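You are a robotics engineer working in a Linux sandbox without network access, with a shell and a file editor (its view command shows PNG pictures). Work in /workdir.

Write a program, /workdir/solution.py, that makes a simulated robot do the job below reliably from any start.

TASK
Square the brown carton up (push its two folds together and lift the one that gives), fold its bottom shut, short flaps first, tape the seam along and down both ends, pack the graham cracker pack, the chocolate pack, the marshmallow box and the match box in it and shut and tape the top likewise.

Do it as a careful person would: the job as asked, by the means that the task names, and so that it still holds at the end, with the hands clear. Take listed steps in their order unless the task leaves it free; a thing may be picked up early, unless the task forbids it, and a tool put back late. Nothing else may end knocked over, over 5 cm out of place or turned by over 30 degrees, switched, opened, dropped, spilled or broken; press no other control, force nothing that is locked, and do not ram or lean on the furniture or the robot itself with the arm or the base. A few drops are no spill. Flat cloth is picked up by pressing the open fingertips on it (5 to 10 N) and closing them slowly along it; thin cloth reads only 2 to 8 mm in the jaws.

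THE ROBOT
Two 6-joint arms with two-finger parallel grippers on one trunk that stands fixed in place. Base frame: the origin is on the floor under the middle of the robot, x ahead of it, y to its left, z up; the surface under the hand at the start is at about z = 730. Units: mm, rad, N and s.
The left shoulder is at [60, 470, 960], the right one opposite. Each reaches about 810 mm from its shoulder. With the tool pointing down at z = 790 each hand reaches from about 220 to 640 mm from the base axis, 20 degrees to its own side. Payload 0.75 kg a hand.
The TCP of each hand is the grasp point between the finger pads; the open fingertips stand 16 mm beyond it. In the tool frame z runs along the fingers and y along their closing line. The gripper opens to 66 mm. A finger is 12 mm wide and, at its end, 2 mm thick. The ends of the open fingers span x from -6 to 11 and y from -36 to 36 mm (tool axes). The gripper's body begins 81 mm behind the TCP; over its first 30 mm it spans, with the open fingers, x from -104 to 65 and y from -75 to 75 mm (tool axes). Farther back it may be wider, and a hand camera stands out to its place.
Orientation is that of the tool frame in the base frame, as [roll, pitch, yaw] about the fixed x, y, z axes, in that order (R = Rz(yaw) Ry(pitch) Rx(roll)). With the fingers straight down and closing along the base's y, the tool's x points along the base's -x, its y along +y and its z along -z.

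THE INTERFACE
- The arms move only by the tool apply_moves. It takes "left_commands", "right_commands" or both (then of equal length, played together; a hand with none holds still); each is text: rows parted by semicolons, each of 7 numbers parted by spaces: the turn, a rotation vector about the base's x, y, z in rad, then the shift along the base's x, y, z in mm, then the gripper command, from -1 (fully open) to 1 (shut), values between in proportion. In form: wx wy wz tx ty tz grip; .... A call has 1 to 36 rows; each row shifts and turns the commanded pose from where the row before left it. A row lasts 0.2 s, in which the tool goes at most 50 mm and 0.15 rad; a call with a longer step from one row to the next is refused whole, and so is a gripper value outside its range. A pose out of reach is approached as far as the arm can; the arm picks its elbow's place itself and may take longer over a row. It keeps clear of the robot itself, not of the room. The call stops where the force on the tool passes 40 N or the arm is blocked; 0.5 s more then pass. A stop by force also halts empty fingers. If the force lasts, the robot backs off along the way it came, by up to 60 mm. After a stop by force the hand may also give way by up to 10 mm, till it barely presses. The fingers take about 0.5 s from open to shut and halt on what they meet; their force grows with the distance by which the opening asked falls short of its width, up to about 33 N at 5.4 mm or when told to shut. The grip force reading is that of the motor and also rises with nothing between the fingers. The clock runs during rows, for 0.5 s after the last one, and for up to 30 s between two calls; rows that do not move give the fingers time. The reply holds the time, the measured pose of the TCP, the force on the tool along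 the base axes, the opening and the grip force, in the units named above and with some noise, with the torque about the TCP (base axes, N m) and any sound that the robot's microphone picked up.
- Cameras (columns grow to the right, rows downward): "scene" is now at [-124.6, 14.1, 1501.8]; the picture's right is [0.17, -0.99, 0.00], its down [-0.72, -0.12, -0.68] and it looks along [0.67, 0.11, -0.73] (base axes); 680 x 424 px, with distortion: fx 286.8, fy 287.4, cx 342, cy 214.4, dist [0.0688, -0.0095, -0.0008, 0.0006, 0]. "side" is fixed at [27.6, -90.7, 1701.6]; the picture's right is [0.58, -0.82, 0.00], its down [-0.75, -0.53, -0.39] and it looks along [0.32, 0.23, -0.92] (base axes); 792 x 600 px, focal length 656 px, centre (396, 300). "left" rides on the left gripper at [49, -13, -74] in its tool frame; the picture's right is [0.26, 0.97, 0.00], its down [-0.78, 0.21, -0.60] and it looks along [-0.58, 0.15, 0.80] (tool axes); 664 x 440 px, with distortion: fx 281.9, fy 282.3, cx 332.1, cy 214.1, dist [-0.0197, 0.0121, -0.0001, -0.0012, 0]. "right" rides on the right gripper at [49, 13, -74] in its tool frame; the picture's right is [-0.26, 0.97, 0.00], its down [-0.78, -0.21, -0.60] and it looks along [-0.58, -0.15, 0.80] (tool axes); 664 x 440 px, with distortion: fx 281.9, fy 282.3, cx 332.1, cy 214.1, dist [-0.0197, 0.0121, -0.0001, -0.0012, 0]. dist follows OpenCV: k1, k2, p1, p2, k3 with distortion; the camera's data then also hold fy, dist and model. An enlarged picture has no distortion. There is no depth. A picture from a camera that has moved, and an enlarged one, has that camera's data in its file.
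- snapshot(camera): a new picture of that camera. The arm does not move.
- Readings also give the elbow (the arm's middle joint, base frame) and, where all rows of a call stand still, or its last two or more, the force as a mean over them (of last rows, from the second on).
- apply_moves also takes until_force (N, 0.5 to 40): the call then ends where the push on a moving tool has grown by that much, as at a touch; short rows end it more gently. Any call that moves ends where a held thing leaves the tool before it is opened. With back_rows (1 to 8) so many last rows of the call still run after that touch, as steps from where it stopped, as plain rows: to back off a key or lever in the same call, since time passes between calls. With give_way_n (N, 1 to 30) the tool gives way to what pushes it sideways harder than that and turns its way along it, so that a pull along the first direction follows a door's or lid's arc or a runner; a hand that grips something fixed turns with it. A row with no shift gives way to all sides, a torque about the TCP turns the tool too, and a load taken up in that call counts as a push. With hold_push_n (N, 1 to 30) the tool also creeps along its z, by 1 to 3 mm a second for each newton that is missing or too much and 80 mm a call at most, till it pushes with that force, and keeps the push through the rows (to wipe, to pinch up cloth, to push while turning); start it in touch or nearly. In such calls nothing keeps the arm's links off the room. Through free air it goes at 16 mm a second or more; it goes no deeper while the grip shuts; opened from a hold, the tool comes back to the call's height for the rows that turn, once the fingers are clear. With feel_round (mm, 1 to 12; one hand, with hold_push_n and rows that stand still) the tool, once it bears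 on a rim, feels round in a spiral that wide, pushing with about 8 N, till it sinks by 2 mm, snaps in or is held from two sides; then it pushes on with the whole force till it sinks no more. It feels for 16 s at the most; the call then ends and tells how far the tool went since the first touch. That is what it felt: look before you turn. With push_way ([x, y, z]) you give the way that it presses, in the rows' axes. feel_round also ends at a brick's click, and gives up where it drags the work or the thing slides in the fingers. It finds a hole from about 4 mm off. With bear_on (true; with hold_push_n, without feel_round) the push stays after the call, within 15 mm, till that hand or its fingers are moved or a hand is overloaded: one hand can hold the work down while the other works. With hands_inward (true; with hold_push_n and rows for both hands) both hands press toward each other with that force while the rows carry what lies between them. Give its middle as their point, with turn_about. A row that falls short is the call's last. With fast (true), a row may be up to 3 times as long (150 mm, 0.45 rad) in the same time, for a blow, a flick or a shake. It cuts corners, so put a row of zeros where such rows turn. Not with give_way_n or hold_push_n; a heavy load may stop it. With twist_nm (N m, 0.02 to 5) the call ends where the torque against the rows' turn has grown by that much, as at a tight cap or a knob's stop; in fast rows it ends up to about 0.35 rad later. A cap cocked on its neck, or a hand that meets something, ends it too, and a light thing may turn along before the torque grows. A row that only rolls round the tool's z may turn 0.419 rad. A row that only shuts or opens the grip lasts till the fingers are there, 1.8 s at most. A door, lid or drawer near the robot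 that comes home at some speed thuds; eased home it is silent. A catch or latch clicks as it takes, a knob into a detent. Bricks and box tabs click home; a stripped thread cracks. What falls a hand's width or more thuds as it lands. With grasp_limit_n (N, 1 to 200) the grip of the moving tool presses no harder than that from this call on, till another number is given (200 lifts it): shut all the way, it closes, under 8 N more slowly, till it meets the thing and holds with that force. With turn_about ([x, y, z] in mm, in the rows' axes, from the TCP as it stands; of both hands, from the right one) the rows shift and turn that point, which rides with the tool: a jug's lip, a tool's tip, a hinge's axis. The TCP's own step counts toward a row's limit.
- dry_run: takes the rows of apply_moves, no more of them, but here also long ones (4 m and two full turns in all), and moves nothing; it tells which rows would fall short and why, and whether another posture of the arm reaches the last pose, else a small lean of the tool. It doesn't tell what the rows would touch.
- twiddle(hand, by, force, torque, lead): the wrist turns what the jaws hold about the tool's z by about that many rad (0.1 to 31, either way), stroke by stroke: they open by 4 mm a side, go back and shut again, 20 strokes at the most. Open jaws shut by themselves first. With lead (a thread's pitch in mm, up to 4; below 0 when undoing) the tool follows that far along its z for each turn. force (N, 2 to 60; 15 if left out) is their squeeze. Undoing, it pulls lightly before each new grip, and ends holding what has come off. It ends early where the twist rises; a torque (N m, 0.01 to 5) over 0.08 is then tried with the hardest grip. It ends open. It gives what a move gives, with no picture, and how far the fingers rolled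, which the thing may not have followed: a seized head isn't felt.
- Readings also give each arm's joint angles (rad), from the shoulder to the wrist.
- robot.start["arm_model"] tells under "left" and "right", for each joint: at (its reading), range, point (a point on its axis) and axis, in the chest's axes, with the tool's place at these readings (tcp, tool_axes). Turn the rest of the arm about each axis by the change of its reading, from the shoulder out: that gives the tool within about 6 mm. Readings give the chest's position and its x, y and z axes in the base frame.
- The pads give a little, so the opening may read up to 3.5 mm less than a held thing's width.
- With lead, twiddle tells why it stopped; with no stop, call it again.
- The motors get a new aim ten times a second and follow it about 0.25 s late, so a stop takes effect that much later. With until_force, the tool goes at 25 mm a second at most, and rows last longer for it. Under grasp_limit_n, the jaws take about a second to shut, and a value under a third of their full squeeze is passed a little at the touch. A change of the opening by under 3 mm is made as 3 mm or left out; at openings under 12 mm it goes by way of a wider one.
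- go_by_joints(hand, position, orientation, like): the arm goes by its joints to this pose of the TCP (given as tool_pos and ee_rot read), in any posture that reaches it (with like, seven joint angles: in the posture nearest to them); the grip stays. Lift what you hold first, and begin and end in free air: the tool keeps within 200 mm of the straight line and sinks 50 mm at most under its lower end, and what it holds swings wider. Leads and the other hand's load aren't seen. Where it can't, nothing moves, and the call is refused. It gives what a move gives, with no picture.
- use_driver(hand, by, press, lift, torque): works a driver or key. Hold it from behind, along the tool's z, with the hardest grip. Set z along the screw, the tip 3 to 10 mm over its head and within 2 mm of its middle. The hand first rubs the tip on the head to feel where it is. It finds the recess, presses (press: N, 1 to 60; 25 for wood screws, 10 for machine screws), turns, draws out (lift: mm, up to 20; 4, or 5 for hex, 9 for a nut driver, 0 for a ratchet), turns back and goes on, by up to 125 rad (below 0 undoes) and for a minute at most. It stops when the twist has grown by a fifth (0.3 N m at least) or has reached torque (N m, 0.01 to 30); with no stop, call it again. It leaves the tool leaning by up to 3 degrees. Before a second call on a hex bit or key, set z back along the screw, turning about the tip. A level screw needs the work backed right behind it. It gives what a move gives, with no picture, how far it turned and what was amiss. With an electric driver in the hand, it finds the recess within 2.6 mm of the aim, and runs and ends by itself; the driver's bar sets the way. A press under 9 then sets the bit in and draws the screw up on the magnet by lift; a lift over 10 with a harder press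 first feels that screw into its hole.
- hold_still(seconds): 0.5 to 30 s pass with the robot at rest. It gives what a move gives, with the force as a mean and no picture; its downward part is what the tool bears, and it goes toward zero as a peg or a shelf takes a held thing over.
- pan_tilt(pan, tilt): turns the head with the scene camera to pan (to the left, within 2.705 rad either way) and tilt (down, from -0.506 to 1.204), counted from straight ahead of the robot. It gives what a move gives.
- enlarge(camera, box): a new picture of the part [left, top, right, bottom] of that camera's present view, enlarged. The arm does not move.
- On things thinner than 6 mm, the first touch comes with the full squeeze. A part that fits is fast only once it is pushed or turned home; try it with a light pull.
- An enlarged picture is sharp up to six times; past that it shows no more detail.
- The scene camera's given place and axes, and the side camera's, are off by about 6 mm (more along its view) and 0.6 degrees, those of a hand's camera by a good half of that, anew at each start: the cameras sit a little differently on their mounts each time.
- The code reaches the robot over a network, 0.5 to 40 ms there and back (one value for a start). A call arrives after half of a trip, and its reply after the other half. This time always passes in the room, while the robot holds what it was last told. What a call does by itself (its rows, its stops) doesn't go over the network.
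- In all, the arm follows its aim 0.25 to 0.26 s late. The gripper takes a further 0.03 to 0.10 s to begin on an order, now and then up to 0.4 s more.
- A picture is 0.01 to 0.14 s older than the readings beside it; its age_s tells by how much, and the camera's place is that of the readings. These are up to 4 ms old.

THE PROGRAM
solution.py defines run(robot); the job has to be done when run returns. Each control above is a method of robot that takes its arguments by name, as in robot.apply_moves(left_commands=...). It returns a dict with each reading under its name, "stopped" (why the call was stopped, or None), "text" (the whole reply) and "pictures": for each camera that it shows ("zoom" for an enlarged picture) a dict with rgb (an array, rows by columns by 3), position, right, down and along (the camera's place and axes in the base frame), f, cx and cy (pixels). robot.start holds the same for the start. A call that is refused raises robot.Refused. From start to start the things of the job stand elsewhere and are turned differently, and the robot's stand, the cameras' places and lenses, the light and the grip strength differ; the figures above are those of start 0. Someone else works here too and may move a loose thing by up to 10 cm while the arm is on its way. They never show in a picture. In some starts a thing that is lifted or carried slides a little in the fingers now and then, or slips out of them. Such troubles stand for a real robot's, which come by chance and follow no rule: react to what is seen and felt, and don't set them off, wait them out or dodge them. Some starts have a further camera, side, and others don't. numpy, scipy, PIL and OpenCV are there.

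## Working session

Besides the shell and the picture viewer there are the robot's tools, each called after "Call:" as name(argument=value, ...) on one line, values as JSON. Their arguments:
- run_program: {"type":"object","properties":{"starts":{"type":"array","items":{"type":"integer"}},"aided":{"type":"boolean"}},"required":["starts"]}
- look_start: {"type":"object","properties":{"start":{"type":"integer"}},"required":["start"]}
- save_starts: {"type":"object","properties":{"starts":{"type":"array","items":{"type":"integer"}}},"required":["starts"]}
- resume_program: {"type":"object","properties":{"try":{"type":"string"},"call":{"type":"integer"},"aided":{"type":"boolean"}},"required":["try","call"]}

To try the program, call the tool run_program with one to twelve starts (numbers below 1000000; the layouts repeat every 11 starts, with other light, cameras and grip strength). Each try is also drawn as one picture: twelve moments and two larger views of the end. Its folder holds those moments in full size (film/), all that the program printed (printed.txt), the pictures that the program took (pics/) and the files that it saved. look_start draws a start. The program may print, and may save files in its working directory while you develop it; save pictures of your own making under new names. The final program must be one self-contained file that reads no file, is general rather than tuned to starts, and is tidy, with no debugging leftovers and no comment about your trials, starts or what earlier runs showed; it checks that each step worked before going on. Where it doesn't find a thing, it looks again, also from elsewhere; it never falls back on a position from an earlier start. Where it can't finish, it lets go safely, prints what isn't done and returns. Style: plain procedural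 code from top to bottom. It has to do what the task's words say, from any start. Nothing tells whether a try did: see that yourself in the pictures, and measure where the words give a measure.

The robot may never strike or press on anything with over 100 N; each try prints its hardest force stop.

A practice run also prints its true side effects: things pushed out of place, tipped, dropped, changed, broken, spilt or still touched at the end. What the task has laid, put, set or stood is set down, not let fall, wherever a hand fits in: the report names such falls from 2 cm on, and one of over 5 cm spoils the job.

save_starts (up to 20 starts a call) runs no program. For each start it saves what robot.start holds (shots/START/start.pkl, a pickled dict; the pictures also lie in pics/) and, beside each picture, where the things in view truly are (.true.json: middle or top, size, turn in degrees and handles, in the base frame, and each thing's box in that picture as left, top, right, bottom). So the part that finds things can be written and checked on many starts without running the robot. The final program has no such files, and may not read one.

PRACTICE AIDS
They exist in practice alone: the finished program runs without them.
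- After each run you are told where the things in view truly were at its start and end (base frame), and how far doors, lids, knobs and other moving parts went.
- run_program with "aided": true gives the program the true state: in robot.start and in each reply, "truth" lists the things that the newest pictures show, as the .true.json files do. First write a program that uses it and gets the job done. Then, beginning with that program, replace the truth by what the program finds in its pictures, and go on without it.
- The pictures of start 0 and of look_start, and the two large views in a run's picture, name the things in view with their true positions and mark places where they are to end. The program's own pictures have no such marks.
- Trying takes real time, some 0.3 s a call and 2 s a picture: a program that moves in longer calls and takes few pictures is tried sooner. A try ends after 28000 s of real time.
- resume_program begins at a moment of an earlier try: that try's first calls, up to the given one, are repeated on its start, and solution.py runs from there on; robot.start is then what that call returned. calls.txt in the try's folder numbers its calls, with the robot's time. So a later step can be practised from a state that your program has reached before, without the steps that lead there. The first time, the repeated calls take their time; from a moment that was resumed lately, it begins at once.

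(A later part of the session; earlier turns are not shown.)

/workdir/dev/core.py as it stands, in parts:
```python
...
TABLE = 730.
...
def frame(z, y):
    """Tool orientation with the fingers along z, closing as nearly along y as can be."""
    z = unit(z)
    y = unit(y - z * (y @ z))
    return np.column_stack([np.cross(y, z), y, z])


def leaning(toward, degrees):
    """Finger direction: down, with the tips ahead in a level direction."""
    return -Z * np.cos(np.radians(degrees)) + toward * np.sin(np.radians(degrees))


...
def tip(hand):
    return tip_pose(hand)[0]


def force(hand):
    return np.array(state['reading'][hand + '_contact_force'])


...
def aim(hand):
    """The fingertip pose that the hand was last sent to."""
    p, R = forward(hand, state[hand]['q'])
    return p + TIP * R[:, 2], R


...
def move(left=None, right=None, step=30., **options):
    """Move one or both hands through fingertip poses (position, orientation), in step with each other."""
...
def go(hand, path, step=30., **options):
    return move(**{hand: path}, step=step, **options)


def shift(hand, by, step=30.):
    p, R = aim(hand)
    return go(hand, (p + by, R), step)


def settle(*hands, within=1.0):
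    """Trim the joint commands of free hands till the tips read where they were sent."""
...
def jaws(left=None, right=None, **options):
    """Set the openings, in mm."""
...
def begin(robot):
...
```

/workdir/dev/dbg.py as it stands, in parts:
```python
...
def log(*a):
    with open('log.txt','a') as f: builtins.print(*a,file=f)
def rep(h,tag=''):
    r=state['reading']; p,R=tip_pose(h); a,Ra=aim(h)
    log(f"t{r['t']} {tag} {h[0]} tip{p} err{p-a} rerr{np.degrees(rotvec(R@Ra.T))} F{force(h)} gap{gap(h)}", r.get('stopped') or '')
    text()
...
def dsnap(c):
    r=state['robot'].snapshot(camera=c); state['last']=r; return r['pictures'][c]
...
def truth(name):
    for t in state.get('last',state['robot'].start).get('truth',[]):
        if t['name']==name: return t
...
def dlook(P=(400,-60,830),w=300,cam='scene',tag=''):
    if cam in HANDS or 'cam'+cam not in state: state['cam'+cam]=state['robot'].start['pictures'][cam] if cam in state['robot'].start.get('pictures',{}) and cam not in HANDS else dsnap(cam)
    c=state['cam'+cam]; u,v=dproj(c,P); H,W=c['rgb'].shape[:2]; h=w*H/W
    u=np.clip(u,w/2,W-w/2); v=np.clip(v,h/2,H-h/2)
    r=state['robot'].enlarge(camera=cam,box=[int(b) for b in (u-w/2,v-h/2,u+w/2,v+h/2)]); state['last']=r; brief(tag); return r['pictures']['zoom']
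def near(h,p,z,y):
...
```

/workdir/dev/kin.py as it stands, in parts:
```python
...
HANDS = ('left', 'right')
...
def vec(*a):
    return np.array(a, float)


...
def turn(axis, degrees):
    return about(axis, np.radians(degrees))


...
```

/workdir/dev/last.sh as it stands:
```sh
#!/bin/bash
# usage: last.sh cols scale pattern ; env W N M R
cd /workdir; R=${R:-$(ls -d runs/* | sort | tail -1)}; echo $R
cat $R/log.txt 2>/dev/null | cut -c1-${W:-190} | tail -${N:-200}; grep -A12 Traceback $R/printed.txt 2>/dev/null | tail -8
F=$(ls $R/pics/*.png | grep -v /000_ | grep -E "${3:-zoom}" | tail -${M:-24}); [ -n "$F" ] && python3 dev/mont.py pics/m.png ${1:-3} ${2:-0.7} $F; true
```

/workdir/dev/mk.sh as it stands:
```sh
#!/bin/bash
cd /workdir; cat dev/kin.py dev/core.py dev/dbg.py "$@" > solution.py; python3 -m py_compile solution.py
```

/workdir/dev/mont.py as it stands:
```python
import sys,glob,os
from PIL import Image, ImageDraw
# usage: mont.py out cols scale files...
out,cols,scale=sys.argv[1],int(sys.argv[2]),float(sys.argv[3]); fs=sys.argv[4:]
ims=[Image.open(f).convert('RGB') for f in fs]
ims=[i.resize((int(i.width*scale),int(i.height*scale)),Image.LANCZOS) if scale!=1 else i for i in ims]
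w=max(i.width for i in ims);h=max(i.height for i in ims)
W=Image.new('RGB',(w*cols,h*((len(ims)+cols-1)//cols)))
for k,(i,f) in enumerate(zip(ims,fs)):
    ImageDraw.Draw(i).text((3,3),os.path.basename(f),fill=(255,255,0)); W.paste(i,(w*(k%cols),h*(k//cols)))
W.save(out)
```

Call:
run_program(starts=[10], aided=true)

```text
start 10: the program ran to its end; ended at 372 s after 427 calls; force stops 0; side effects: campfire box left is still touched; picture: runs/016_start10/film.png
truly, at the start (base frame, mm): brown carton middle [460.0, 10.0, 732.0], turned -90.0 degrees; graham cracker pack middle [320.0, 268.0, 750.0], turned 77.0 degrees; brown carton inside top [415.0, 10.0, 813.0], turned -90.0 degrees; chocolate pack middle [426.0, 298.0, 743.0], turned 97.0 degrees; marshmallow box middle [516.0, 245.0, 751.0], turned -89.0 degrees; match box middle [670.0, 260.0, 743.0], turned 36.0 degrees; brown carton front bottom flap middle [369.0, 10.0, 732.0], turned to 0.0 degrees (shut 90.0, open 0.0); brown carton left bottom flap middle [373.0, 45.0, 738.0], turned to 0.0 degrees (shut 90.0, open 0.0); brown carton back bottom flap middle [369.0, -150.0, 741.0], turned to 0.0 degrees (shut 90.0, open 0.0); brown carton left wall middle [460.0, 45.0, 738.0], turned to 2.0 degrees (shut 90.0, open 0.0); brown carton back wall middle [460.0, -150.0, 741.0], turned to 178.0 degrees (shut 90.0, open 0.0); brown carton right bottom flap middle [373.0, -185.0, 735.0], turned to -0.0 degrees (shut 90.0, open 0.0); brown carton left top flap middle [547.0, 45.0, 738.0], turned to 0.0 degrees (shut 90.0, open 0.0); brown carton front top flap middle [551.0, 10.0, 732.0], turned to 0.0 degrees (shut 90.0, open 0.0); brown carton back top flap middle [551.0,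 -150.0, 741.0], turned to 0.0 degrees (shut 90.0, open 0.0)
truly, at the end (base frame, mm): brown carton middle [481.0, 235.0, 732.0], turned -90.0 degrees; graham cracker pack middle [312.0, 270.0, 750.0], turned 80.0 degrees; brown carton inside top [437.0, 235.0, 813.0], turned -90.0 degrees; chocolate pack middle [415.0, 416.0, 743.0], turned 95.0 degrees; marshmallow box middle [536.0, 409.0, 751.0], turned -92.0 degrees; match box middle [670.0, 260.0, 743.0], turned 36.0 degrees; brown carton left wall middle [481.0, 270.0, 738.0], turned to 2.0 degrees (shut 90.0, open 0.0); brown carton right wall middle [481.0, 40.0, 735.0], turned to 2.0 degrees (shut 90.0, open 0.0); brown carton left bottom flap middle [394.0, 270.0, 738.0], turned to -0.0 degrees (shut 90.0, open 0.0); brown carton left top flap middle [569.0, 270.0, 738.0], turned to 0.1 degrees (shut 90.0, open 0.0); brown carton back wall middle [481.0, 75.0, 741.0], turned to 178.0 degrees (shut 90.0, open 0.0); brown carton right bottom flap middle [393.0, 40.0, 735.0], turned to -0.1 degrees (shut 90.0, open 0.0); brown carton right top flap middle [568.0, 40.0, 735.0], turned to -0.1 degrees (shut 90.0, open 0.0); brown carton front bottom flap middle [390.0, 235.0, 732.0], turned to 0.0 degrees (shut 90.0, open 0.0); brown carton front top flap middle [573.0, 235.0, 732.0], turned to 0.0 degrees (shut 90.0, open 0.0); brown carton back bottom flap middle [390.0, 75.0, 741.0], turned to 0.3 degrees (shut 90.0, open 0.0)
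truly, parts that move: brown carton front bottom flap turns from 90 (shut) to 0 (open) degrees: 0 at the start, 0 to 0 on the way, 0 at the end; brown carton left bottom flap turns from 90 (shut) to 0 (open) degrees: 0 at the start, -0.1 to 0.1 on the way, -0 at the end; brown carton back bottom flap turns from 90 (shut) to 0 (open) degrees: 0 at the start, 0 to 0.3 on the way, 0.3 at the end; brown carton left wall turns from 90 (shut) to 0 (open) degrees: 2 at the start, 2 to 7.7 on the way, 2 at the end; brown carton back wall turns from 90 (shut) to 0 (open) degrees: 178 at the start, 172.2 to 178 on the way, 178 at the end; brown carton right bottom flap turns from 90 (shut) to 0 (open) degrees: -0 at the start, -0.1 to -0 on the way, -0.1 at the end; brown carton left top flap turns from 90 (shut) to 0 (open) degrees: 0 at the start, 0 to 0.1 on the way, 0.1 at the end; brown carton front top flap turns from 90 (shut) to 0 (open) degrees: 0 at the start, 0 to 0 on the way, 0 at the end
```

```bash
cd /workdir && W=150 dev/last.sh 2 0.8
```

```text
runs/016_start10
left [754.7 752.6 750.8 750.3 749.9 749.9 750.1]
right [753.2 750.9 749.3 748.9 747.5 746.5 746.7 746.6 746.5]
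736.1544989025646 732.5749768581744
   T  C[460, 10, 732] yaw-90 tilt0 lw=2 lbf=0 bw=178 rbf=-0 ltf=0 fbf=0 bbf=0 ftf=0 btf=0 gun[474, -416, 759] yaw10 tilt0
   T  C[460, 10, 732] yaw-90 tilt0 lw=2 lbf=0 bw=178 rbf=-0 ltf=0 fbf=0 bbf=0 ftf=0 btf=0 gun[474, -416, 759] yaw10 tilt0
hl-2 hr5 d390.1 z((0.2), (2.2)) | d388.9 z((-0.1), (16.9)) F10 ang2.0 | d388.2 z((-0.1), (17.9)) F21 ang2.0
hl-2 hr6.5 d390.8 z((0.1), (4.8)) | d389.7 z((-0.1), (17.3)) F12 ang2.0 | d389.4 z((-0.3), (18.6)) F22 ang2.0
hl-2 hr8 d390.9 z((-0.2), (6.8)) | d389.9 z((-0.2), (20.3)) F10 ang2.0 | d389.1 z((-0.3), (20.8)) F19 ang6.9
hl-2 hr9.5 d390.9 z((0.0), (8.5)) | d390.1 z((-0.2), (20.8)) F11 ang2.0 | d389.1 z((-0.6), (21.6)) F20 ang7.0
hl-2 hr11 d391.3 z((-0.1), (8.9)) | d390.0 z((-0.3), (22.2)) F9 ang2.0 | d389.5 z((-0.5), (22.6)) F19 ang7.1
hl1.5 hr5 d391.5 z((4.6), (4.2)) | d390.8 z((4.4), (17.7)) F8 ang2.0 | d390.2 z((4.3), (18.7)) F14 ang2.0
hl1.5 hr6.5 d392.1 z((2.3), (4.4)) | d391.0 z((2.2), (18.2)) F8 ang2.0 | d390.5 z((1.5), (19.2)) F15 ang2.0
hl1.5 hr8 d392.3 z((-0.8), (5.9)) | d390.9 z((-0.8), (18.2)) F9 ang2.0 | d390.4 z((-1.0), (18.7)) F20 ang2.0
hl1.5 hr9.5 d392.0 z((3.5), (8.1)) | d391.2 z((3.3), (20.9)) F7 ang2.0 | d390.1 z((3.1), (22.9)) F14 ang7.2
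hl1.5 hr11 d391.8 z((2.1), (9.5)) | d390.7 z((2.5), (22.7)) F9 ang2.0 | d390.1 z((2.7), (24.3)) F16 ang7.7
hl3 hr5 d374.8 z((8.7), (3.1)) | d362.5 z((9.3), (19.7)) F0 ang2.0 | d347.8 z((9.7), (22.5)) F5 ang2.0
hl3 hr6.5 d393.7 z((3.8), (4.4)) | d393.0 z((3.6), (16.2)) F9 ang2.0 | d392.3 z((3.2), (18.4)) F17 ang2.0
hl3 hr8 d392.9 z((2.4), (5.1)) | d392.5 z((2.1), (17.7)) F8 ang2.0 | d392.2 z((1.6), (19.2)) F15 ang2.0
hl3 hr9.5 d393.0 z((5.6), (9.3)) | d389.9 z((6.5), (22.2)) F7 ang2.1 | d366.0 z((7.5), (29.2)) F5 ang2.0
hl3 hr11 d393.9 z((-0.0), (8.9)) | d393.1 z((-0.6), (19.8)) F8 ang2.0 | d392.5 z((-1.1), (21.7)) F18 ang2.6
hl4.5 hr5 d392.9 z((4.1), (1.7)) | d392.3 z((3.7), (12.9)) F8 ang2.0 | d392.1 z((3.0), (14.7)) F16 ang2.0
hl4.5 hr6.5 d394.4 z((4.6), (5.1)) | d393.8 z((4.2), (15.3)) F7 ang2.0 | d393.5 z((3.7), (17.2)) F19 ang2.1
hl4.5 hr8 d393.5 z((4.9), (5.9)) | d391.8 z((5.4), (16.9)) F8 ang2.0 | d376.5 z((7.1), (21.5)) F12 ang2.0
hl4.5 hr9.5 d394.6 z((5.4), (7.0)) | d392.5 z((5.1), (17.0)) F13 ang2.0 | d392.2 z((5.1), (19.0)) F19 ang2.1
hl4.5 hr11 d394.3 z((4.9), (9.7)) | d393.5 z((4.5), (21.8)) F14 ang2.0 | d393.4 z((4.4), (22.8)) F19 ang2.1
```

```bash
cd /workdir
cat > dev/sq.py <<'E'
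def table_touch(h):
    zs=[]
    for k in range(14):
        shift(h,-1.5*Z); zs.append(tip(h)[2])
        if tip(h)[2]-aim(h)[0][2]>4: break
    return tip(h)[2]
def edge_frame(d,lean):
    R=frame(leaning(d,lean),np.cross(Z,d))
    return R if R[:,0]@d>0 else R@np.diag([-1,-1,1])
def ang():
    dsnap('scene'); t=truth('brown carton left wall'); return t['now'] if t else None
def carton():
    t=truth('brown carton'); C=vec(*t['centre'][:2],TABLE); e=turn(Z,t['yaw'])@X; return C,e,np.cross(Z,e)
def square(upto=90,show=False):
    C,e,n=carton(); L=C-115*e; F=C+275*e
    RL=edge_frame(e,18); RR=near('right',F+30*Z,leaning(-e,25),e); oR=-33*RR[:,1]*np.sign(RR[:,1]@e)
    jaws(0,66)
    move(left=[(L-13*e+100*Z,RL),(L-13*e+12*Z,RL)],right=[(F+oR+16*e+100*Z,RR),(F+oR+16*e+12*Z,RR)]); settle(*HANDS)
    zl=table_touch('left'); zr=table_touch('right')-oR[2]
    go('right',(F+oR+12*e+(zr-TABLE+10)*Z,RR),step=5); settle('right',within=0.6)
    for k in range(20):
        shift('right',-2.5*e)
        if (tip('right')-aim('right')[0])@e>3.5: break
    P0=tip('right'); log('contact',P0-oR,zr); H=P0-160*e-5.6*Z
    def arc(th,s): a=np.radians(th); return H+(160-s)*(np.cos(a)*e+np.sin(a)*Z)
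    go('right',[(arc(5,14),RR),(arc(8,28),RR)],step=3); rep('right'); log(ang())
    go('right',[(arc(14,24),RR),(arc(22,16),RR)],step=4); rep('right'); log(ang())
    pl=aim('left')[0]; RL2=edge_frame(e,36)
    move(left=(pl+2*Z+e,RL2),right=(arc(30,14),RR),step=10); rep('left')
    for th in range(40,upto+1,10):
        go('right',(arc(th,12),RR),step=6)
        if show: rep('right',th); dlook(C+80*e+60*Z,220)
    return H,oR,RR,arc,e,n
E
cat > dev/e5.py <<'E'
def run(robot):
    begin(robot)
    H,oR,RR,arc,e,n=square(90,True); C=carton()[0]
    go('right',(arc(90,-15),RR),step=4); dlook(C+80*e+60*Z,220)
    robot.hold_still(seconds=10); dlook(C+80*e+60*Z,220)
E
dev/mk.sh dev/sq.py dev/e5.py
```

```text
(no output)
```

Call:
run_program(starts=[10], aided=true)

```text
start 10: the program ran to its end; ended at 61 s after 57 calls; force stops 0; side effects: campfire box right is still touched; campfire box back is still touched; campfire box left is still touched; picture: runs/017_start10/film.png
truly, at the start (base frame, mm): brown carton middle [460.0, 10.0, 732.0], turned -90.0 degrees; graham cracker pack middle [320.0, 268.0, 750.0], turned 77.0 degrees; brown carton inside top [415.0, 10.0, 813.0], turned -90.0 degrees; chocolate pack middle [426.0, 298.0, 743.0], turned 97.0 degrees; marshmallow box middle [516.0, 245.0, 751.0], turned -89.0 degrees; match box middle [670.0, 260.0, 743.0], turned 36.0 degrees; brown carton front bottom flap middle [369.0, 10.0, 732.0], turned to 0.0 degrees (shut 90.0, open 0.0); brown carton left bottom flap middle [373.0, 45.0, 738.0], turned to 0.0 degrees (shut 90.0, open 0.0); brown carton back bottom flap middle [369.0, -150.0, 741.0], turned to 0.0 degrees (shut 90.0, open 0.0); brown carton left wall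 middle [460.0, 45.0, 738.0], turned to 2.0 degrees (shut 90.0, open 0.0); brown carton back wall middle [460.0, -150.0, 741.0], turned to 178.0 degrees (shut 90.0, open 0.0); brown carton right bottom flap middle [373.0, -185.0, 735.0], turned to -0.0 degrees (shut 90.0, open 0.0); brown carton left top flap middle [547.0, 45.0, 738.0], turned to 0.0 degrees (shut 90.0, open 0.0); brown carton front top flap middle [551.0, 10.0, 732.0], turned to 0.0 degrees (shut 90.0, open 0.0); brown carton back top flap middle [551.0, -150.0, 741.0], turned to 0.0 degrees (shut 90.0, open 0.0)
truly, at the end (base frame, mm): brown carton middle [456.0, 14.0, 743.0], turned -90.0 degrees; graham cracker pack middle [320.0, 268.0, 750.0], turned 77.0 degrees; brown carton inside top [415.0, 18.0, 827.0], turned -90.0 degrees; chocolate pack middle [426.0, 298.0, 743.0], turned 97.0 degrees; marshmallow box middle [516.0, 245.0, 751.0], turned -89.0 degrees; match box middle [670.0, 260.0, 743.0], turned 36.0 degrees; brown carton left wall middle [459.0, 130.0, 819.0], turned to 86.6 degrees (shut 90.0, open 0.0); brown carton back wall middle [463.0, 13.0, 907.0], turned to 93.4 degrees (shut 90.0, open 0.0); brown carton right wall middle [460.0, -103.0, 831.0], turned to 86.6 degrees (shut 90.0, open 0.0); brown carton left bottom flap middle [372.0, 130.0, 823.0], turned to 0.0 degrees (shut 90.0, open 0.0); brown carton left top flap middle [546.0, 130.0, 815.0], turned to 0.0 degrees (shut 90.0, open 0.0); brown carton back bottom flap middle [372.0, 13.0, 911.0], turned to 0.0 degrees (shut 90.0, open 0.0); brown carton back top flap middle [554.0, 13.0, 903.0], turned to 0.0 degrees (shut 90.0, open 0.0); brown carton right bottom flap middle [373.0, -103.0, 835.0], turned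 to -0.0 degrees (shut 90.0, open 0.0); brown carton right top flap middle [548.0, -103.0, 827.0], turned to -0.0 degrees (shut 90.0, open 0.0); brown carton front bottom flap middle [365.0, 14.0, 747.0], turned to 0.2 degrees (shut 90.0, open 0.0)
truly, parts that move: brown carton front bottom flap turns from 90 (shut) to 0 (open) degrees: 0 at the start, 0 to 0.2 on the way, 0.2 at the end; brown carton left bottom flap turns from 90 (shut) to 0 (open) degrees: 0 at the start, 0 to 0 on the way, 0 at the end; brown carton back bottom flap turns from 90 (shut) to 0 (open) degrees: 0 at the start, 0 to 0 on the way, 0 at the end; brown carton left wall turns from 90 (shut) to 0 (open) degrees: 2 at the start, 2 to 90.3 on the way, 86.6 at the end; brown carton back wall turns from 90 (shut) to 0 (open) degrees: 178 at the start, 89.7 to 178 on the way, 93.4 at the end; brown carton right bottom flap turns from 90 (shut) to 0 (open) degrees: -0 at the start, -0 to -0 on the way, -0 at the end; brown carton left top flap turns from 90 (shut) to 0 (open) degrees: 0 at the start, 0 to 0 on the way, 0 at the end; brown carton front top flap turns from 90 (shut) to 0 (open) degrees: 0 at the start, 0 to 0 on the way, 0 at the end
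```

```bash
cd /workdir && W=150 dev/last.sh 3 0.6
```

```text
runs/017_start10
contact [ 461.  -264.   740.4] 732.7022637790724
t33.8  r tip[ 465.4 -222.7  762.2] err[  4.4 -17.9  -5. ] rerr[-1.   0.3 -0.7] F[ -4.2 -15.6   0.3] gap65.9 
4.8
t36.3  r tip[ 465.6 -218.8  798.3] err[  4.6 -11.2  -4.4] rerr[-0.7  0.3 -0.5] F[-0.7 -7.4 -3.5] gap65.9 
9.7
t39.1  l tip[470.9 146.6 739.1] err[10.9  9.6  5.6] rerr[ 0.1 -0.9  1. ] F[-3.7  8.5 20.7] gap0.0 
t40.6 40 r tip[ 464.4 -195.5  843.9] err[ 3.3 -8.1  0. ] rerr[-0.6 -0.1 -0.4] F[-1.8 -6.8 -2. ] gap65.9 
   T  C[460, 18, 733] yaw-89 tilt1 lw=37 bw=143 rbf=-0 ltf=0 lbf=0 bbf=0 btf=0 ftf=0 fbf=0 gun[474, -416, 759] yaw10 tilt0
t42.1 50 r tip[ 464.4 -177.5  865.3] err[ 3.4 -8.3  3.2] rerr[-0.5 -0.5 -0.6] F[-1.2 -8.3  1.1] gap65.9 
   T  C[460, 18, 733] yaw-89 tilt1 lw=48 bw=132 ltf=0 lbf=0 rbf=-0 bbf=0 btf=0 ftf=0 fbf=0 gun[474, -416, 759] yaw10 tilt0
t43.7 60 r tip[ 467.1 -157.5  881.9] err[ 6.1 -9.4  5. ] rerr[-0.5 -0.6 -0.6] F[ -6.3 -11.3   8.7] gap65.9 
   T  C[461, 17, 734] yaw-88 tilt1 lw=57 bw=123 rw=57 ltf=0 lbf=0 rbf=-0 bbf=0 rtf=-0 btf=0 ftf=0
t45.2 70 r tip[ 466.4 -130.   897.4] err[ 5.4 -5.4  9.5] rerr[ 0.  -1.  -0.3] F[ -7.2 -10.8  11.5] gap65.9 
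   T  C[461, 17, 734] yaw-88 tilt1 lw=69 bw=111 rw=69 ltf=0 lbf=0 bbf=0 btf=0 rbf=-0 rtf=-0 ftf=0
t46.8 80 r tip[ 465.7 -103.5  906.2] err[ 4.7 -3.8 11.6] rerr[ 0.4 -1.1 -0.4] F[-4.8 -7.4  9.8] gap65.9 
   T  C[461, 17, 734] yaw-88 tilt1 lw=80 bw=101 rw=80 ltf=0 lbf=0 bbf=0 btf=0 rbf=-0 rtf=-0 ftf=0
t48.3 90 r tip[464.2 -74.6 909.7] err[ 3.2 -0.5 12.9] rerr[ 0.7 -1.1 -0.2] F[-4.  -5.4 10.2] gap65.3 
   T  C[461, 16, 734] yaw-88 tilt1 lw=90 bw=90 rw=90 ltf=0 lbf=0 bbf=0 btf=0 rbf=-0 rtf=-0 ftf=0
   T  C[456, 14, 741] yaw-90 tilt3 lw=87 bw=93 rw=87 lbf=0 ltf=0 bbf=0 btf=0 rbf=-0 rtf=-0 fbf=0
   T  C[456, 14, 743] yaw-90 tilt4 lw=87 bw=93 rw=87 lbf=0 ltf=0 bbf=0 btf=0 rbf=-0 rtf=-0 fbf=0
```

View /workdir/pics/m.png

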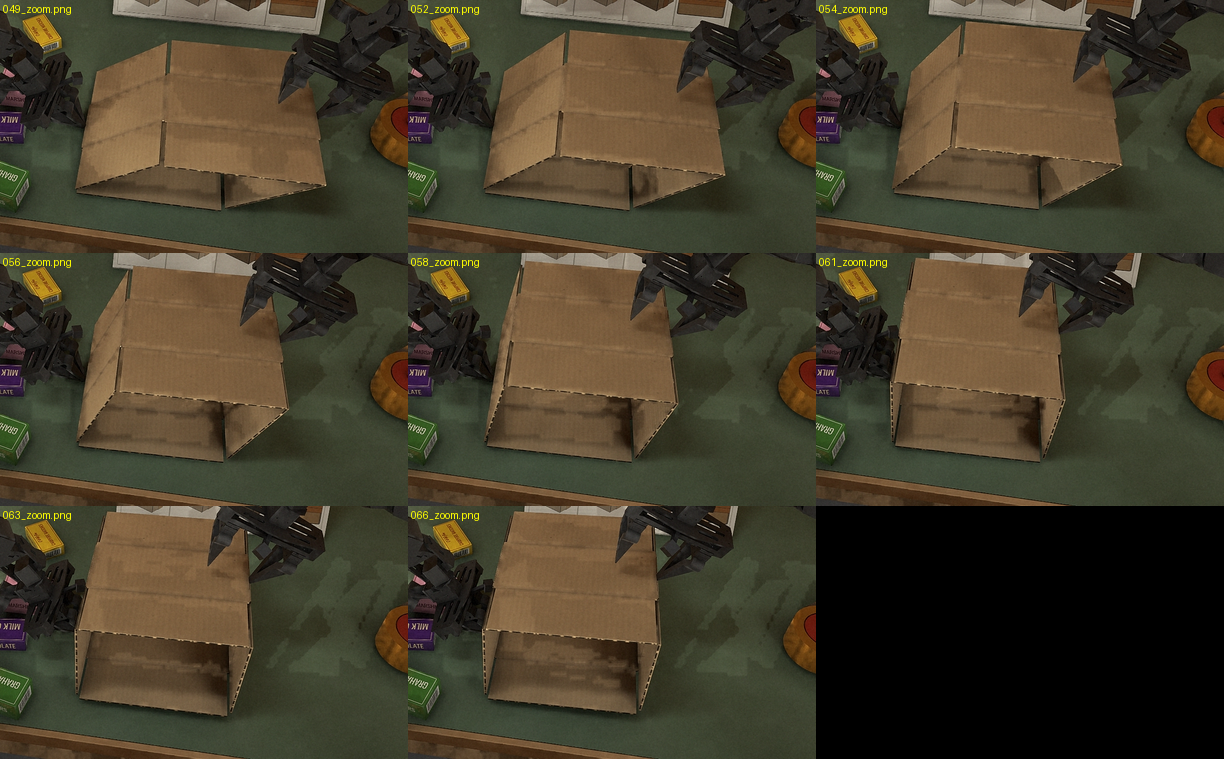

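```bash
cd /workdir && sed -i 's/RL2=edge_frame(e,36)/RL2=edge_frame(e,30)/' dev/sq.py && cat > dev/e5.py <<'E'
def run(robot):
    begin(robot)
    H,oR,RR,arc,e,n=square(80); log(ang())
    for th in (70,60,50,40):
        go('right',(arc(th,0),RR),step=5); log('back',th,ang()); rep('right')
    go('right',(arc(40,-30),RR),step=5); log('free',ang()); robot.hold_still(seconds=10); log('10s',ang()); 
    for th in (40,50,60,70,80): go('right',(arc(th,12),RR),step=6)
    log(ang()); rep('right')
    pl,RL=aim('left'); go('left',[(pl+15*Z-10*e,RL),(pl+150*Z-130*e,RL)],step=10); dlook(tag='left away')
    for top in (100,115,130):
        for th in range(90,top+1,5): go('right',(arc(th,12),RR),step=6)
        rep('right'); dlook(tag='over'); 
        for th in range(top-10,59,-10):
            go('right',(arc(th,8),RR),step=6); log('   back',th,ang(),force('right'))
        for th in (70,80): go('right',(arc(th,12),RR),step=6)
    go('right',(arc(70,-40),RR),step=5); dlook(tag='free')
E
dev/mk.sh dev/sq.py dev/e5.py
```

```text
(no output)
```

Call:
run_program(starts=[10], aided=true)

```text
start 10: the program ran to its end; ended at 138 s after 130 calls; force stops 0; side effects: none; picture: runs/018_start10/film.png
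truly, at the start (base frame, mm): brown carton middle [460.0, 10.0, 732.0], turned -90.0 degrees; graham cracker pack middle [320.0, 268.0, 750.0], turned 77.0 degrees; brown carton inside top [415.0, 10.0, 813.0], turned -90.0 degrees; chocolate pack middle [426.0, 298.0, 743.0], turned 97.0 degrees; marshmallow box middle [516.0, 245.0, 751.0], turned -89.0 degrees; match box middle [670.0, 260.0, 743.0], turned 36.0 degrees; brown carton front bottom flap middle [369.0, 10.0, 732.0], turned to 0.0 degrees (shut 90.0, open 0.0); brown carton left bottom flap middle [373.0, 45.0, 738.0], turned to 0.0 degrees (shut 90.0, open 0.0); brown carton back bottom flap middle [369.0, -150.0, 741.0], turned to 0.0 degrees (shut 90.0, open 0.0); brown carton left wall middle [460.0, 45.0, 738.0], turned to 2.0 degrees (shut 90.0, open 0.0); brown carton back wall middle [460.0, -150.0, 741.0], turned to 178.0 degrees (shut 90.0, open 0.0); brown carton right bottom flap middle [373.0, -185.0, 735.0], turned to -0.0 degrees (shut 90.0, open 0.0); brown carton left top flap middle [547.0, 45.0, 738.0], turned to 0.0 degrees (shut 90.0, open 0.0); brown carton front top flap middle [551.0, 10.0, 732.0], turned to 0.0 degrees (shut 90.0, open 0.0); brown carton back top flap middle [551.0, -150.0, 741.0], turned to 0.0 degrees (shut 90.0, open 0.0)
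truly, at the end (base frame, mm): brown carton middle [456.0, 10.0, 732.0], turned -89.0 degrees; graham cracker pack middle [320.0, 268.0, 750.0], turned 77.0 degrees; brown carton inside top [412.0, 9.0, 813.0], turned -89.0 degrees; chocolate pack middle [426.0, 298.0, 743.0], turned 97.0 degrees; marshmallow box middle [516.0, 245.0, 751.0], turned -89.0 degrees; match box middle [670.0, 260.0, 743.0], turned 36.0 degrees; brown carton back wall middle [459.0, -138.0, 797.0], turned to 157.4 degrees (shut 90.0, open 0.0); brown carton back top flap middle [550.0, -136.0, 797.0], turned to 0.0 degrees (shut 90.0, open 0.0); brown carton back bottom flap middle [368.0, -139.0, 797.0], turned to 0.0 degrees (shut 90.0, open 0.0); brown carton right bottom flap middle [372.0, -181.0, 763.0], turned to -0.0 degrees (shut 90.0, open 0.0); brown carton left wall middle [455.0, 52.0, 766.0], turned to 22.6 degrees (shut 90.0, open 0.0); brown carton left top flap middle [543.0, 53.0, 766.0], turned to 0.0 degrees (shut 90.0, open 0.0); brown carton left bottom flap middle [368.0, 50.0, 766.0], turned to 0.0 degrees (shut 90.0, open 0.0); brown carton front top flap middle [547.0, 12.0, 732.0], turned to -0.0 degrees (shut 90.0, open 0.0); brown carton front bottom flap middle [365.0, 8.0, 732.0], turned to 0.0 degrees (shut 90.0, open 0.0); red tape gun middle [474.0, -416.0, 759.0], turned 10.0 degrees
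truly, parts that move: brown carton front bottom flap turns from 90 (shut) to 0 (open) degrees: 0 at the start, 0 to 0 on the way, 0 at the end; brown carton left bottom flap turns from 90 (shut) to 0 (open) degrees: 0 at the start, 0 to 0 on the way, 0 at the end; brown carton back bottom flap turns from 90 (shut) to 0 (open) degrees: 0 at the start, 0 to 0 on the way, 0 at the end; brown carton left wall turns from 90 (shut) to 0 (open) degrees: 2 at the start, 2 to 78.5 on the way, 22.6 at the end; brown carton back wall turns from 90 (shut) to 0 (open) degrees: 178 at the start, 101.5 to 178 on the way, 157.4 at the end; brown carton right bottom flap turns from 90 (shut) to 0 (open) degrees: -0 at the start, -0 to -0 on the way, -0 at the end; brown carton left top flap turns from 90 (shut) to 0 (open) degrees: 0 at the start, 0 to 0 on the way, 0 at the end; brown carton front top flap turns from 90 (shut) to 0 (open) degrees: 0 at the start, 0 to 0 on the way, -0 at the end
```

```bash
cd /workdir && W=130 dev/last.sh 3 0.6
```

```text
runs/018_start10
contact [ 460.9 -264.2  740.6] 732.8884503228604
t35.4  r tip[ 465.6 -223.2  763. ] err[  4.7 -18.2  -4.4] rerr[-1.2  0.3 -0.5] F[ -3.  -14.6  -2.6] gap65.9 
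4.8
t38.0  r tip[ 465.4 -219.8  800.9] err[  4.5 -11.9  -2. ] rerr[-1.   0.4 -0.6] F[-1.4 -5.6 -2.8] gap65.9 
8.8
t39.9  l tip[471.7 149.  738.7] err[11.7 12.   5.2] rerr[ 0.5 -1.1  1.1] F[6.3 8.6 2.1] gap0.0 
78.5
back 70 70.1
t49.3  r tip[ 462.7 -130.9  898.9] err[ 1.8 -1.8 -0.4] rerr[-0.1  0.1 -0. ] F[6.9 3.1 0.8] gap65.9 
back 60 59.7
t51.0  r tip[ 462.4 -156.4  886.6] err[ 1.5 -2.1 -0.9] rerr[ 0.   0.2 -0. ] F[ 6.3  2.3 -1.2] gap65.9 
back 50 49.7
t52.8  r tip[ 461.2 -178.5  872.2] err[ 0.3 -1.4  0.7] rerr[0.  0.3 0.2] F[ 5.2  2.8 -2.1] gap65.9 
back 40 39.3
t54.5  r tip[ 460.6 -198.9  850.9] err[-0.3 -2.  -0.9] rerr[0.  0.1 0.1] F[1.9 0.1 1.5] gap65.9 
free 22.6
10s 22.6
22.6
t74.9  r tip[ 460.2 -101.   892.7] err[-0.7 -1.  -2. ] rerr[-0.8  0.4  0.2] F[-5.4 -4.3 -0.6] gap65.9 
   T left away C[456, 10, 732] yaw-89 tilt0 bw=157 btf=0 bbf=0 rbf=-0 lw=23 ltf=0 ftf=-0 lbf=0 fbf=0 gun[474, -416, 759] yaw10 til
t83.4  r tip[458.9 -49.5 893.7] err[-2.  -0.9 -1.1] rerr[-0.4  0.4  0.2] F[-6.5 -4.6  0. ] gap65.9 
   T over C[456, 10, 732] yaw-89 tilt0 bw=157 btf=0 bbf=0 lw=23 ltf=0 lbf=0 ftf=-0 fbf=0 rbf=-0 gun[474, -416, 759] yaw10 tilt0
   back 90 22.6 [ 7.1  4.7 -0.4]
   back 80 22.6 [6.6 4.7 0. ]
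   back 70 22.6 [ 6.5  4.4 -1.2]
   back 60 22.6 [ 5.6  3.6 -0.3]
t99.9  r tip[459.3 -12.7 880.8] err[-1.6 -0.9 -2.3] rerr[-0.7  0.7  0.3] F[-6.7 -7.3 -0.4] gap65.9 
   T over C[456, 10, 732] yaw-89 tilt0 lw=23 bw=157 ltf=0 lbf=0 btf=0 bbf=0 ftf=-0 fbf=0 rbf=-0
   back 105 22.6 [7.2 6.6 0. ]
   back 95 22.6 [ 6.7  5.2 -0.5]
   back 85 22.6 [ 6.1  5.4 -0.2]
   back 75 22.6 [ 6.2  4.1 -1.4]
   back 65 22.6 [ 6.5  4.5 -0.1]
t120.8  r tip[459.9  20.6 860.7] err[-1.  -0.2 -1.7] rerr[-0.4  0.6  0.8] F[-7.  -7.8 -1.5] gap65.9 
   T over C[456, 10, 732] yaw-89 tilt0 lw=23 ltf=0 lbf=0 ftf=-0 fbf=0 bw=157 btf=0 bbf=0 rbf=-0
   back 120 22.6 [7.9 7.  0.4]
   back 110 22.6 [8.1 7.6 0.2]
   back 100 22.6 [ 7.2  6.  -0.2]
   back 90 22.6 [ 6.6  5.6 -0.2]
   back 80 22.6 [ 7.4  4.3 -0.4]
   back 70 22.6 [ 6.3  4.3 -0.9]
   back 60 22.6 [ 5.9  3.6 -0.3]
   T free C[456, 10, 732] yaw-89 tilt0 bw=157 btf=0 bbf=0 rbf=-0 lw=23 ltf=0 lbf=0 ftf=-0 fbf=0 gun[474, -416, 759] yaw10 tilt0
```

View /workdir/pics/m.png

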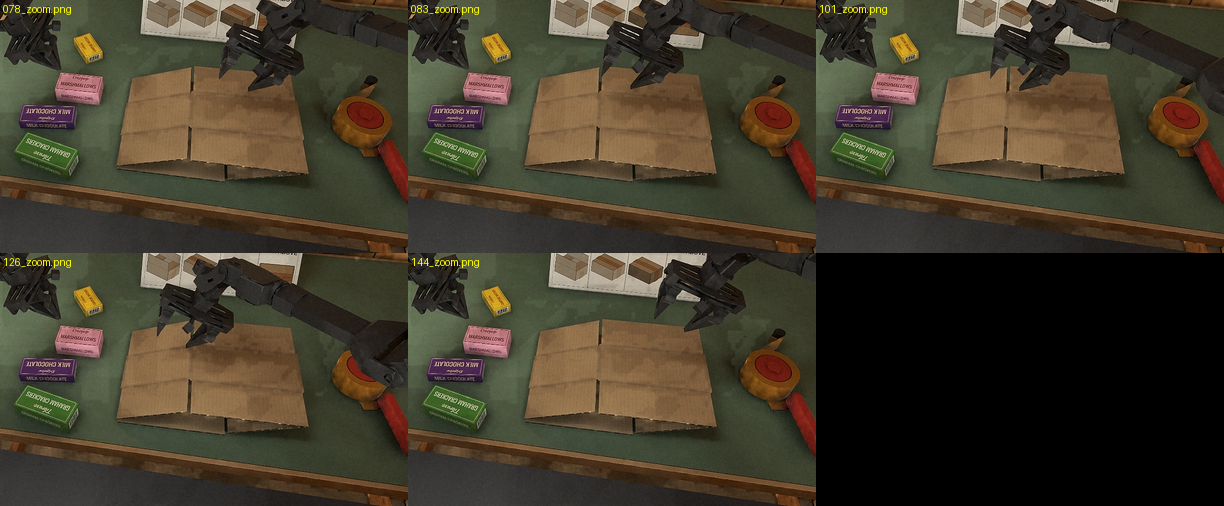

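```bash
cd /workdir && cat > dev/sq.py <<'E'
def table_touch(h):
    zs=[]
    for k in range(14):
        shift(h,-1.5*Z); zs.append(tip(h)[2])
        if tip(h)[2]-aim(h)[0][2]>4: break
    return tip(h)[2]
def edge_frame(d,lean):
    R=frame(leaning(d,lean),np.cross(Z,d))
    return R if R[:,0]@d>0 else R@np.diag([-1,-1,1])
def ang():
    dsnap('scene'); t=truth('brown carton left wall') or truth('brown carton right wall'); return t['now'] if t else 180-truth('brown carton back wall')['now']
def carton():
    t=truth('brown carton'); C=vec(*t['centre'][:2],TABLE); e=turn(Z,t['yaw'])@X; return C,e,np.cross(Z,e)
def square(upto=80,show=False):
    C,e,n=carton(); L=C-115*e; F=C+275*e
    RL=edge_frame(e,18); RR=near('right',F+30*Z,leaning(-e,25),e); oR=-33*RR[:,1]*np.sign(RR[:,1]@e)
    jaws(0,66)
    move(left=[(L-13*e+100*Z,RL),(L-13*e+12*Z,RL)],right=[(F+oR+16*e+100*Z,RR),(F+oR+16*e+12*Z,RR)]); settle(*HANDS)
    zl=table_touch('left'); zr=table_touch('right')-oR[2]
    go('right',(F+oR+12*e+(zr-TABLE+10)*Z,RR),step=5); settle('right',within=0.6)
    for k in range(20):
        shift('right',-2.5*e)
        if (tip('right')-aim('right')[0])@e>3.5: break
    P0=tip('right'); log('contact',P0-oR,zr); H=P0-160*e-5.6*Z
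    def arc(th,s): a=np.radians(th); return H+(160-s)*(np.cos(a)*e+np.sin(a)*Z)
    pl=aim('left')[0]
    move(left=[(pl+9*e,RL),(pl+16*e,RL)],right=[(arc(4,12),RR),(arc(8,22),RR)],step=3); rep('right'); rep('left'); log(ang())
    move(left=[(pl+15*e,RL),(pl+12*e,RL)],right=[(arc(14,20),RR),(arc(22,16),RR)],step=4); rep('right'); rep('left'); log(ang())
    RL2=edge_frame(e,30)
    move(left=(pl+2*Z+6*e,RL2),right=(arc(30,14),RR),step=10); rep('left')
    go('right',[(arc(th,12),RR) for th in range(40,upto+1,10)],step=8); log(ang())
    pl,RL=aim('left'); go('left',[(pl+15*Z-10*e,RL),(pl+220*Z-150*e,RL),(vec(300,450,1000),RL)],step=20); dlook(tag='left away')
    return H,oR,RR,arc,e,n
E
cat > dev/e5.py <<'E'
def run(robot):
    begin(robot)
    H,oR,RR,arc,e,n=square(70); th0=70
    for top in (100,120,140,155):
        go('right',[(arc(th,12),RR) for th in list(range(th0+5,top,8))+[top]],step=8); rep('right'); dlook(tag='over')
        for th in range(top-12,20,-12):
            go('right',(arc(th,1 if th<90 else 4),RR),step=6); a=ang(); log('   back',th,a,force('right'))
            if a>th+6: break
        go('right',(arc(th,-30),RR),step=6); a=ang(); dlook(tag='free')
        if a<50: a=50; log('too flat'); break
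        th0=int(a); go('right',[(arc(a-4,-10),RR),(arc(a-2,10),RR)],step=6)
E
dev/mk.sh dev/sq.py dev/e5.py; sed -i 's/for top in (100,120,140,155)/for top in (125,140,155)/' solution.py
```

```text
(no output)
```

Call:
run_program(starts=[10], aided=true)

```text
start 10: the program ran to its end; ended at 68 s after 66 calls; force stops 0; side effects: none; picture: runs/019_start10/film.png
truly, at the start (base frame, mm): brown carton middle [460.0, 10.0, 732.0], turned -90.0 degrees; graham cracker pack middle [320.0, 268.0, 750.0], turned 77.0 degrees; brown carton inside top [415.0, 10.0, 813.0], turned -90.0 degrees; chocolate pack middle [426.0, 298.0, 743.0], turned 97.0 degrees; marshmallow box middle [516.0, 245.0, 751.0], turned -89.0 degrees; match box middle [670.0, 260.0, 743.0], turned 36.0 degrees; brown carton front bottom flap middle [369.0, 10.0, 732.0], turned to 0.0 degrees (shut 90.0, open 0.0); brown carton left bottom flap middle [373.0, 45.0, 738.0], turned to 0.0 degrees (shut 90.0, open 0.0); brown carton back bottom flap middle [369.0, -150.0, 741.0], turned to 0.0 degrees (shut 90.0, open 0.0); brown carton left wall middle [460.0, 45.0, 738.0], turned to 2.0 degrees (shut 90.0, open 0.0); brown carton back wall middle [460.0, -150.0, 741.0], turned to 178.0 degrees (shut 90.0, open 0.0); brown carton right bottom flap middle [373.0, -185.0, 735.0], turned to -0.0 degrees (shut 90.0, open 0.0); brown carton left top flap middle [547.0, 45.0, 738.0], turned to 0.0 degrees (shut 90.0, open 0.0); brown carton front top flap middle [551.0, 10.0, 732.0], turned to 0.0 degrees (shut 90.0, open 0.0); brown carton back top flap middle [551.0, -150.0, 741.0], turned to 0.0 degrees (shut 90.0, open 0.0)
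truly, at the end (base frame, mm): brown carton middle [455.0, 84.0, 754.0], turned -84.0 degrees; graham cracker pack middle [320.0, 268.0, 750.0], turned 77.0 degrees; brown carton inside top [412.0, 64.0, 834.0], turned -84.0 degrees; chocolate pack middle [426.0, 298.0, 743.0], turned 97.0 degrees; marshmallow box middle [516.0, 245.0, 751.0], turned -89.0 degrees; match box middle [670.0, 260.0, 743.0], turned 36.0 degrees; brown carton right wall middle [474.0, -109.0, 736.0], turned to 14.2 degrees (shut 90.0, open 0.0); brown carton right bottom flap middle [387.0, -117.0, 737.0], turned to 0.8 degrees (shut 90.0, open 0.0); red tape gun middle [474.0, -416.0, 759.0], turned 10.0 degrees; brown carton back wall middle [471.0, -76.0, 767.0], turned to 165.8 degrees (shut 90.0, open 0.0); brown carton back bottom flap middle [380.0, -85.0, 766.0], turned to 0.1 degrees (shut 90.0, open 0.0); brown carton right top flap middle [561.0, -100.0, 737.0], turned to 0.7 degrees (shut 90.0, open 0.0); brown carton back top flap middle [562.0, -67.0, 767.0], turned to 0.0 degrees (shut 90.0, open 0.0); brown carton front bottom flap middle [364.0, 74.0, 754.0], turned to 1.0 degrees (shut 90.0, open 0.0); brown carton front top flap middle [545.0, 93.0, 754.0], turned to 0.7 degrees (shut 90.0, open 0.0); brown carton left wall middle [451.0, 116.0, 784.0], turned to 14.2 degrees (shut 90.0, open 0.0)
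truly, parts that move: brown carton front bottom flap turns from 90 (shut) to 0 (open) degrees: 0 at the start, 0 to 1 on the way, 1 at the end; brown carton left bottom flap turns from 90 (shut) to 0 (open) degrees: 0 at the start, -0.4 to 0 on the way, -0.4 at the end; brown carton back bottom flap turns from 90 (shut) to 0 (open) degrees: 0 at the start, 0 to 0.1 on the way, 0.1 at the end; brown carton left wall turns from 90 (shut) to 0 (open) degrees: 2 at the start, 2 to 69.6 on the way, 14.2 at the end; brown carton back wall turns from 90 (shut) to 0 (open) degrees: 178 at the start, 110.5 to 178 on the way, 165.8 at the end; brown carton right bottom flap turns from 90 (shut) to 0 (open) degrees: -0 at the start, -0 to 0.8 on the way, 0.8 at the end; brown carton left top flap turns from 90 (shut) to 0 (open) degrees: 0 at the start, 0 to 0.2 on the way, 0.2 at the end; brown carton front top flap turns from 90 (shut) to 0 (open) degrees: 0 at the start, 0 to 0.7 on the way, 0.7 at the end
```

```bash
cd /workdir && W=130 dev/last.sh 4 0.5
```

```text
runs/019_start10
contact [ 460.9 -264.   740.4] 732.7022637790724
t33.4  r tip[ 466.9 -232.   761. ] err[  6.  -21.3  -7. ] rerr[-1.2  0.3 -0.8] F[ -1.8 -16.9  -2.6] gap66.2 
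t33.4  l tip[472.1 136.5 736.1] err[12.1 14.5  4.6] rerr[ 0.6 -0.6  0.6] F[-3.4 18.1 11.2] gap0.0 
4.4
t35.9  r tip[ 465.9 -223.4  799.6] err[  5.  -15.9  -3.1] rerr[-0.8 -0.2 -0.6] F[ -0.5 -11.8  -1.3] gap65.9 
t35.9  l tip[471.9 137.7 736.3] err[11.9 11.7  4.8] rerr[ 0.5 -0.7  0.5] F[7.9 5.7 1.9] gap0.0 
18.6
t38.0  l tip[471.2 141.8 738.8] err[11.2  9.8  5.3] rerr[ 0.3 -1.   0.4] F[7.3 6.1 2.1] gap0.0 
69.6
   T left away C[455, 84, 754] yaw-84 tilt11 bw=166 bbf=0 rw=14 rbf=1 btf=0 fbf=1 lw=14 ftf=1 lbf=-0 ltf=0
t52.2  r tip[459.    8.8 869.2] err[-2.  -2.1 -0.9] rerr[-0.4  0.5 -0. ] F[-7.8 -7.3 -1. ] gap65.9 
   T over C[455, 84, 754] yaw-84 tilt11 bw=166 lw=14 bbf=0 lbf=-0 btf=0 fbf=1 ltf=0 ftf=1 rw=14 rbf=1
   back 113 14.2 [ 7.   5.4 -0.6]
   back 101 14.2 [7.7 6.1 0. ]
   back 89 14.2 [ 6.8  4.8 -0.7]
   back 77 14.2 [7.  4.9 0. ]
   back 65 14.2 [6.  3.4 0.3]
   back 53 14.2 [ 6.6  4.4 -0.9]
   back 41 14.2 [1.1 0.1 2.5]
   back 29 14.2 [1.1 1.2 2.2]
   T free C[455, 84, 754] yaw-84 tilt11 rbf=1 gun[474, -416, 759] yaw10 tilt0 bw=166 bbf=0 btf=0 fbf=1 ftf=1 lw=14 lbf=-0 ltf=0
too flat
```

View /workdir/pics/m.png

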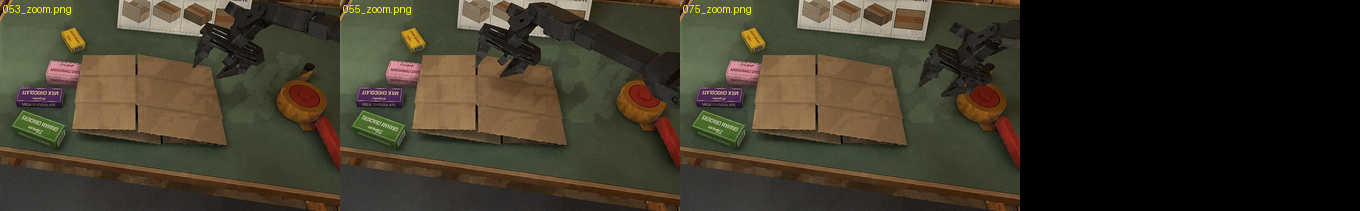

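```bash
cd /workdir && python3 - <<'E'
s=open('dev/sq.py').read()
a=s.index("    go('right',[(arc(th,12),RR) for th in range(40")
s=s[:a]+'''    go('right',[(arc(th,12),RR) for th in list(range(40,91,10))+[94]],step=8); log(ang())
    pl,RL=aim('left'); go('left',[(pl-14*e+1*Z,RL),(pl+12*Z-30*e,RL)],step=4); log(ang()); go('left',[(pl+220*Z-150*e,RL),(vec(300,450,1000),RL)],step=20); dlook(tag='left away')
    return H,oR,RR,arc,e,n
'''
open('dev/sq.py','w').write(s)
E
cat > dev/e5.py <<'E'
def run(robot):
    begin(robot)
    H,oR,RR,arc,e,n=square(); th0=94
    for top in (125,140,152):
        go('right',[(arc(th,0)-10*Z,RR) for th in list(range(th0+5,top,8))+[top]],step=8); rep('right'); dlook(tag='over')
        for th in range(top-12,20,-12):
            go('right',(arc(th,0),RR),step=6); a=ang(); log('   back',th,a,force('right'))
            if a>th+6: break
        go('right',(arc(th,-30),RR),step=6); a=ang(); dlook(tag='free')
        if a<60: log('too flat'); break
        C=carton()[0]; H+=e*((C+115*e+oR-H)@e-4)
        th0=int(a); go('right',[(arc(a-4,-10),RR),(arc(a-2,0)-4*Z,RR)],step=6)
E
dev/mk.sh dev/sq.py dev/e5.py
```

```text
(no output)
```

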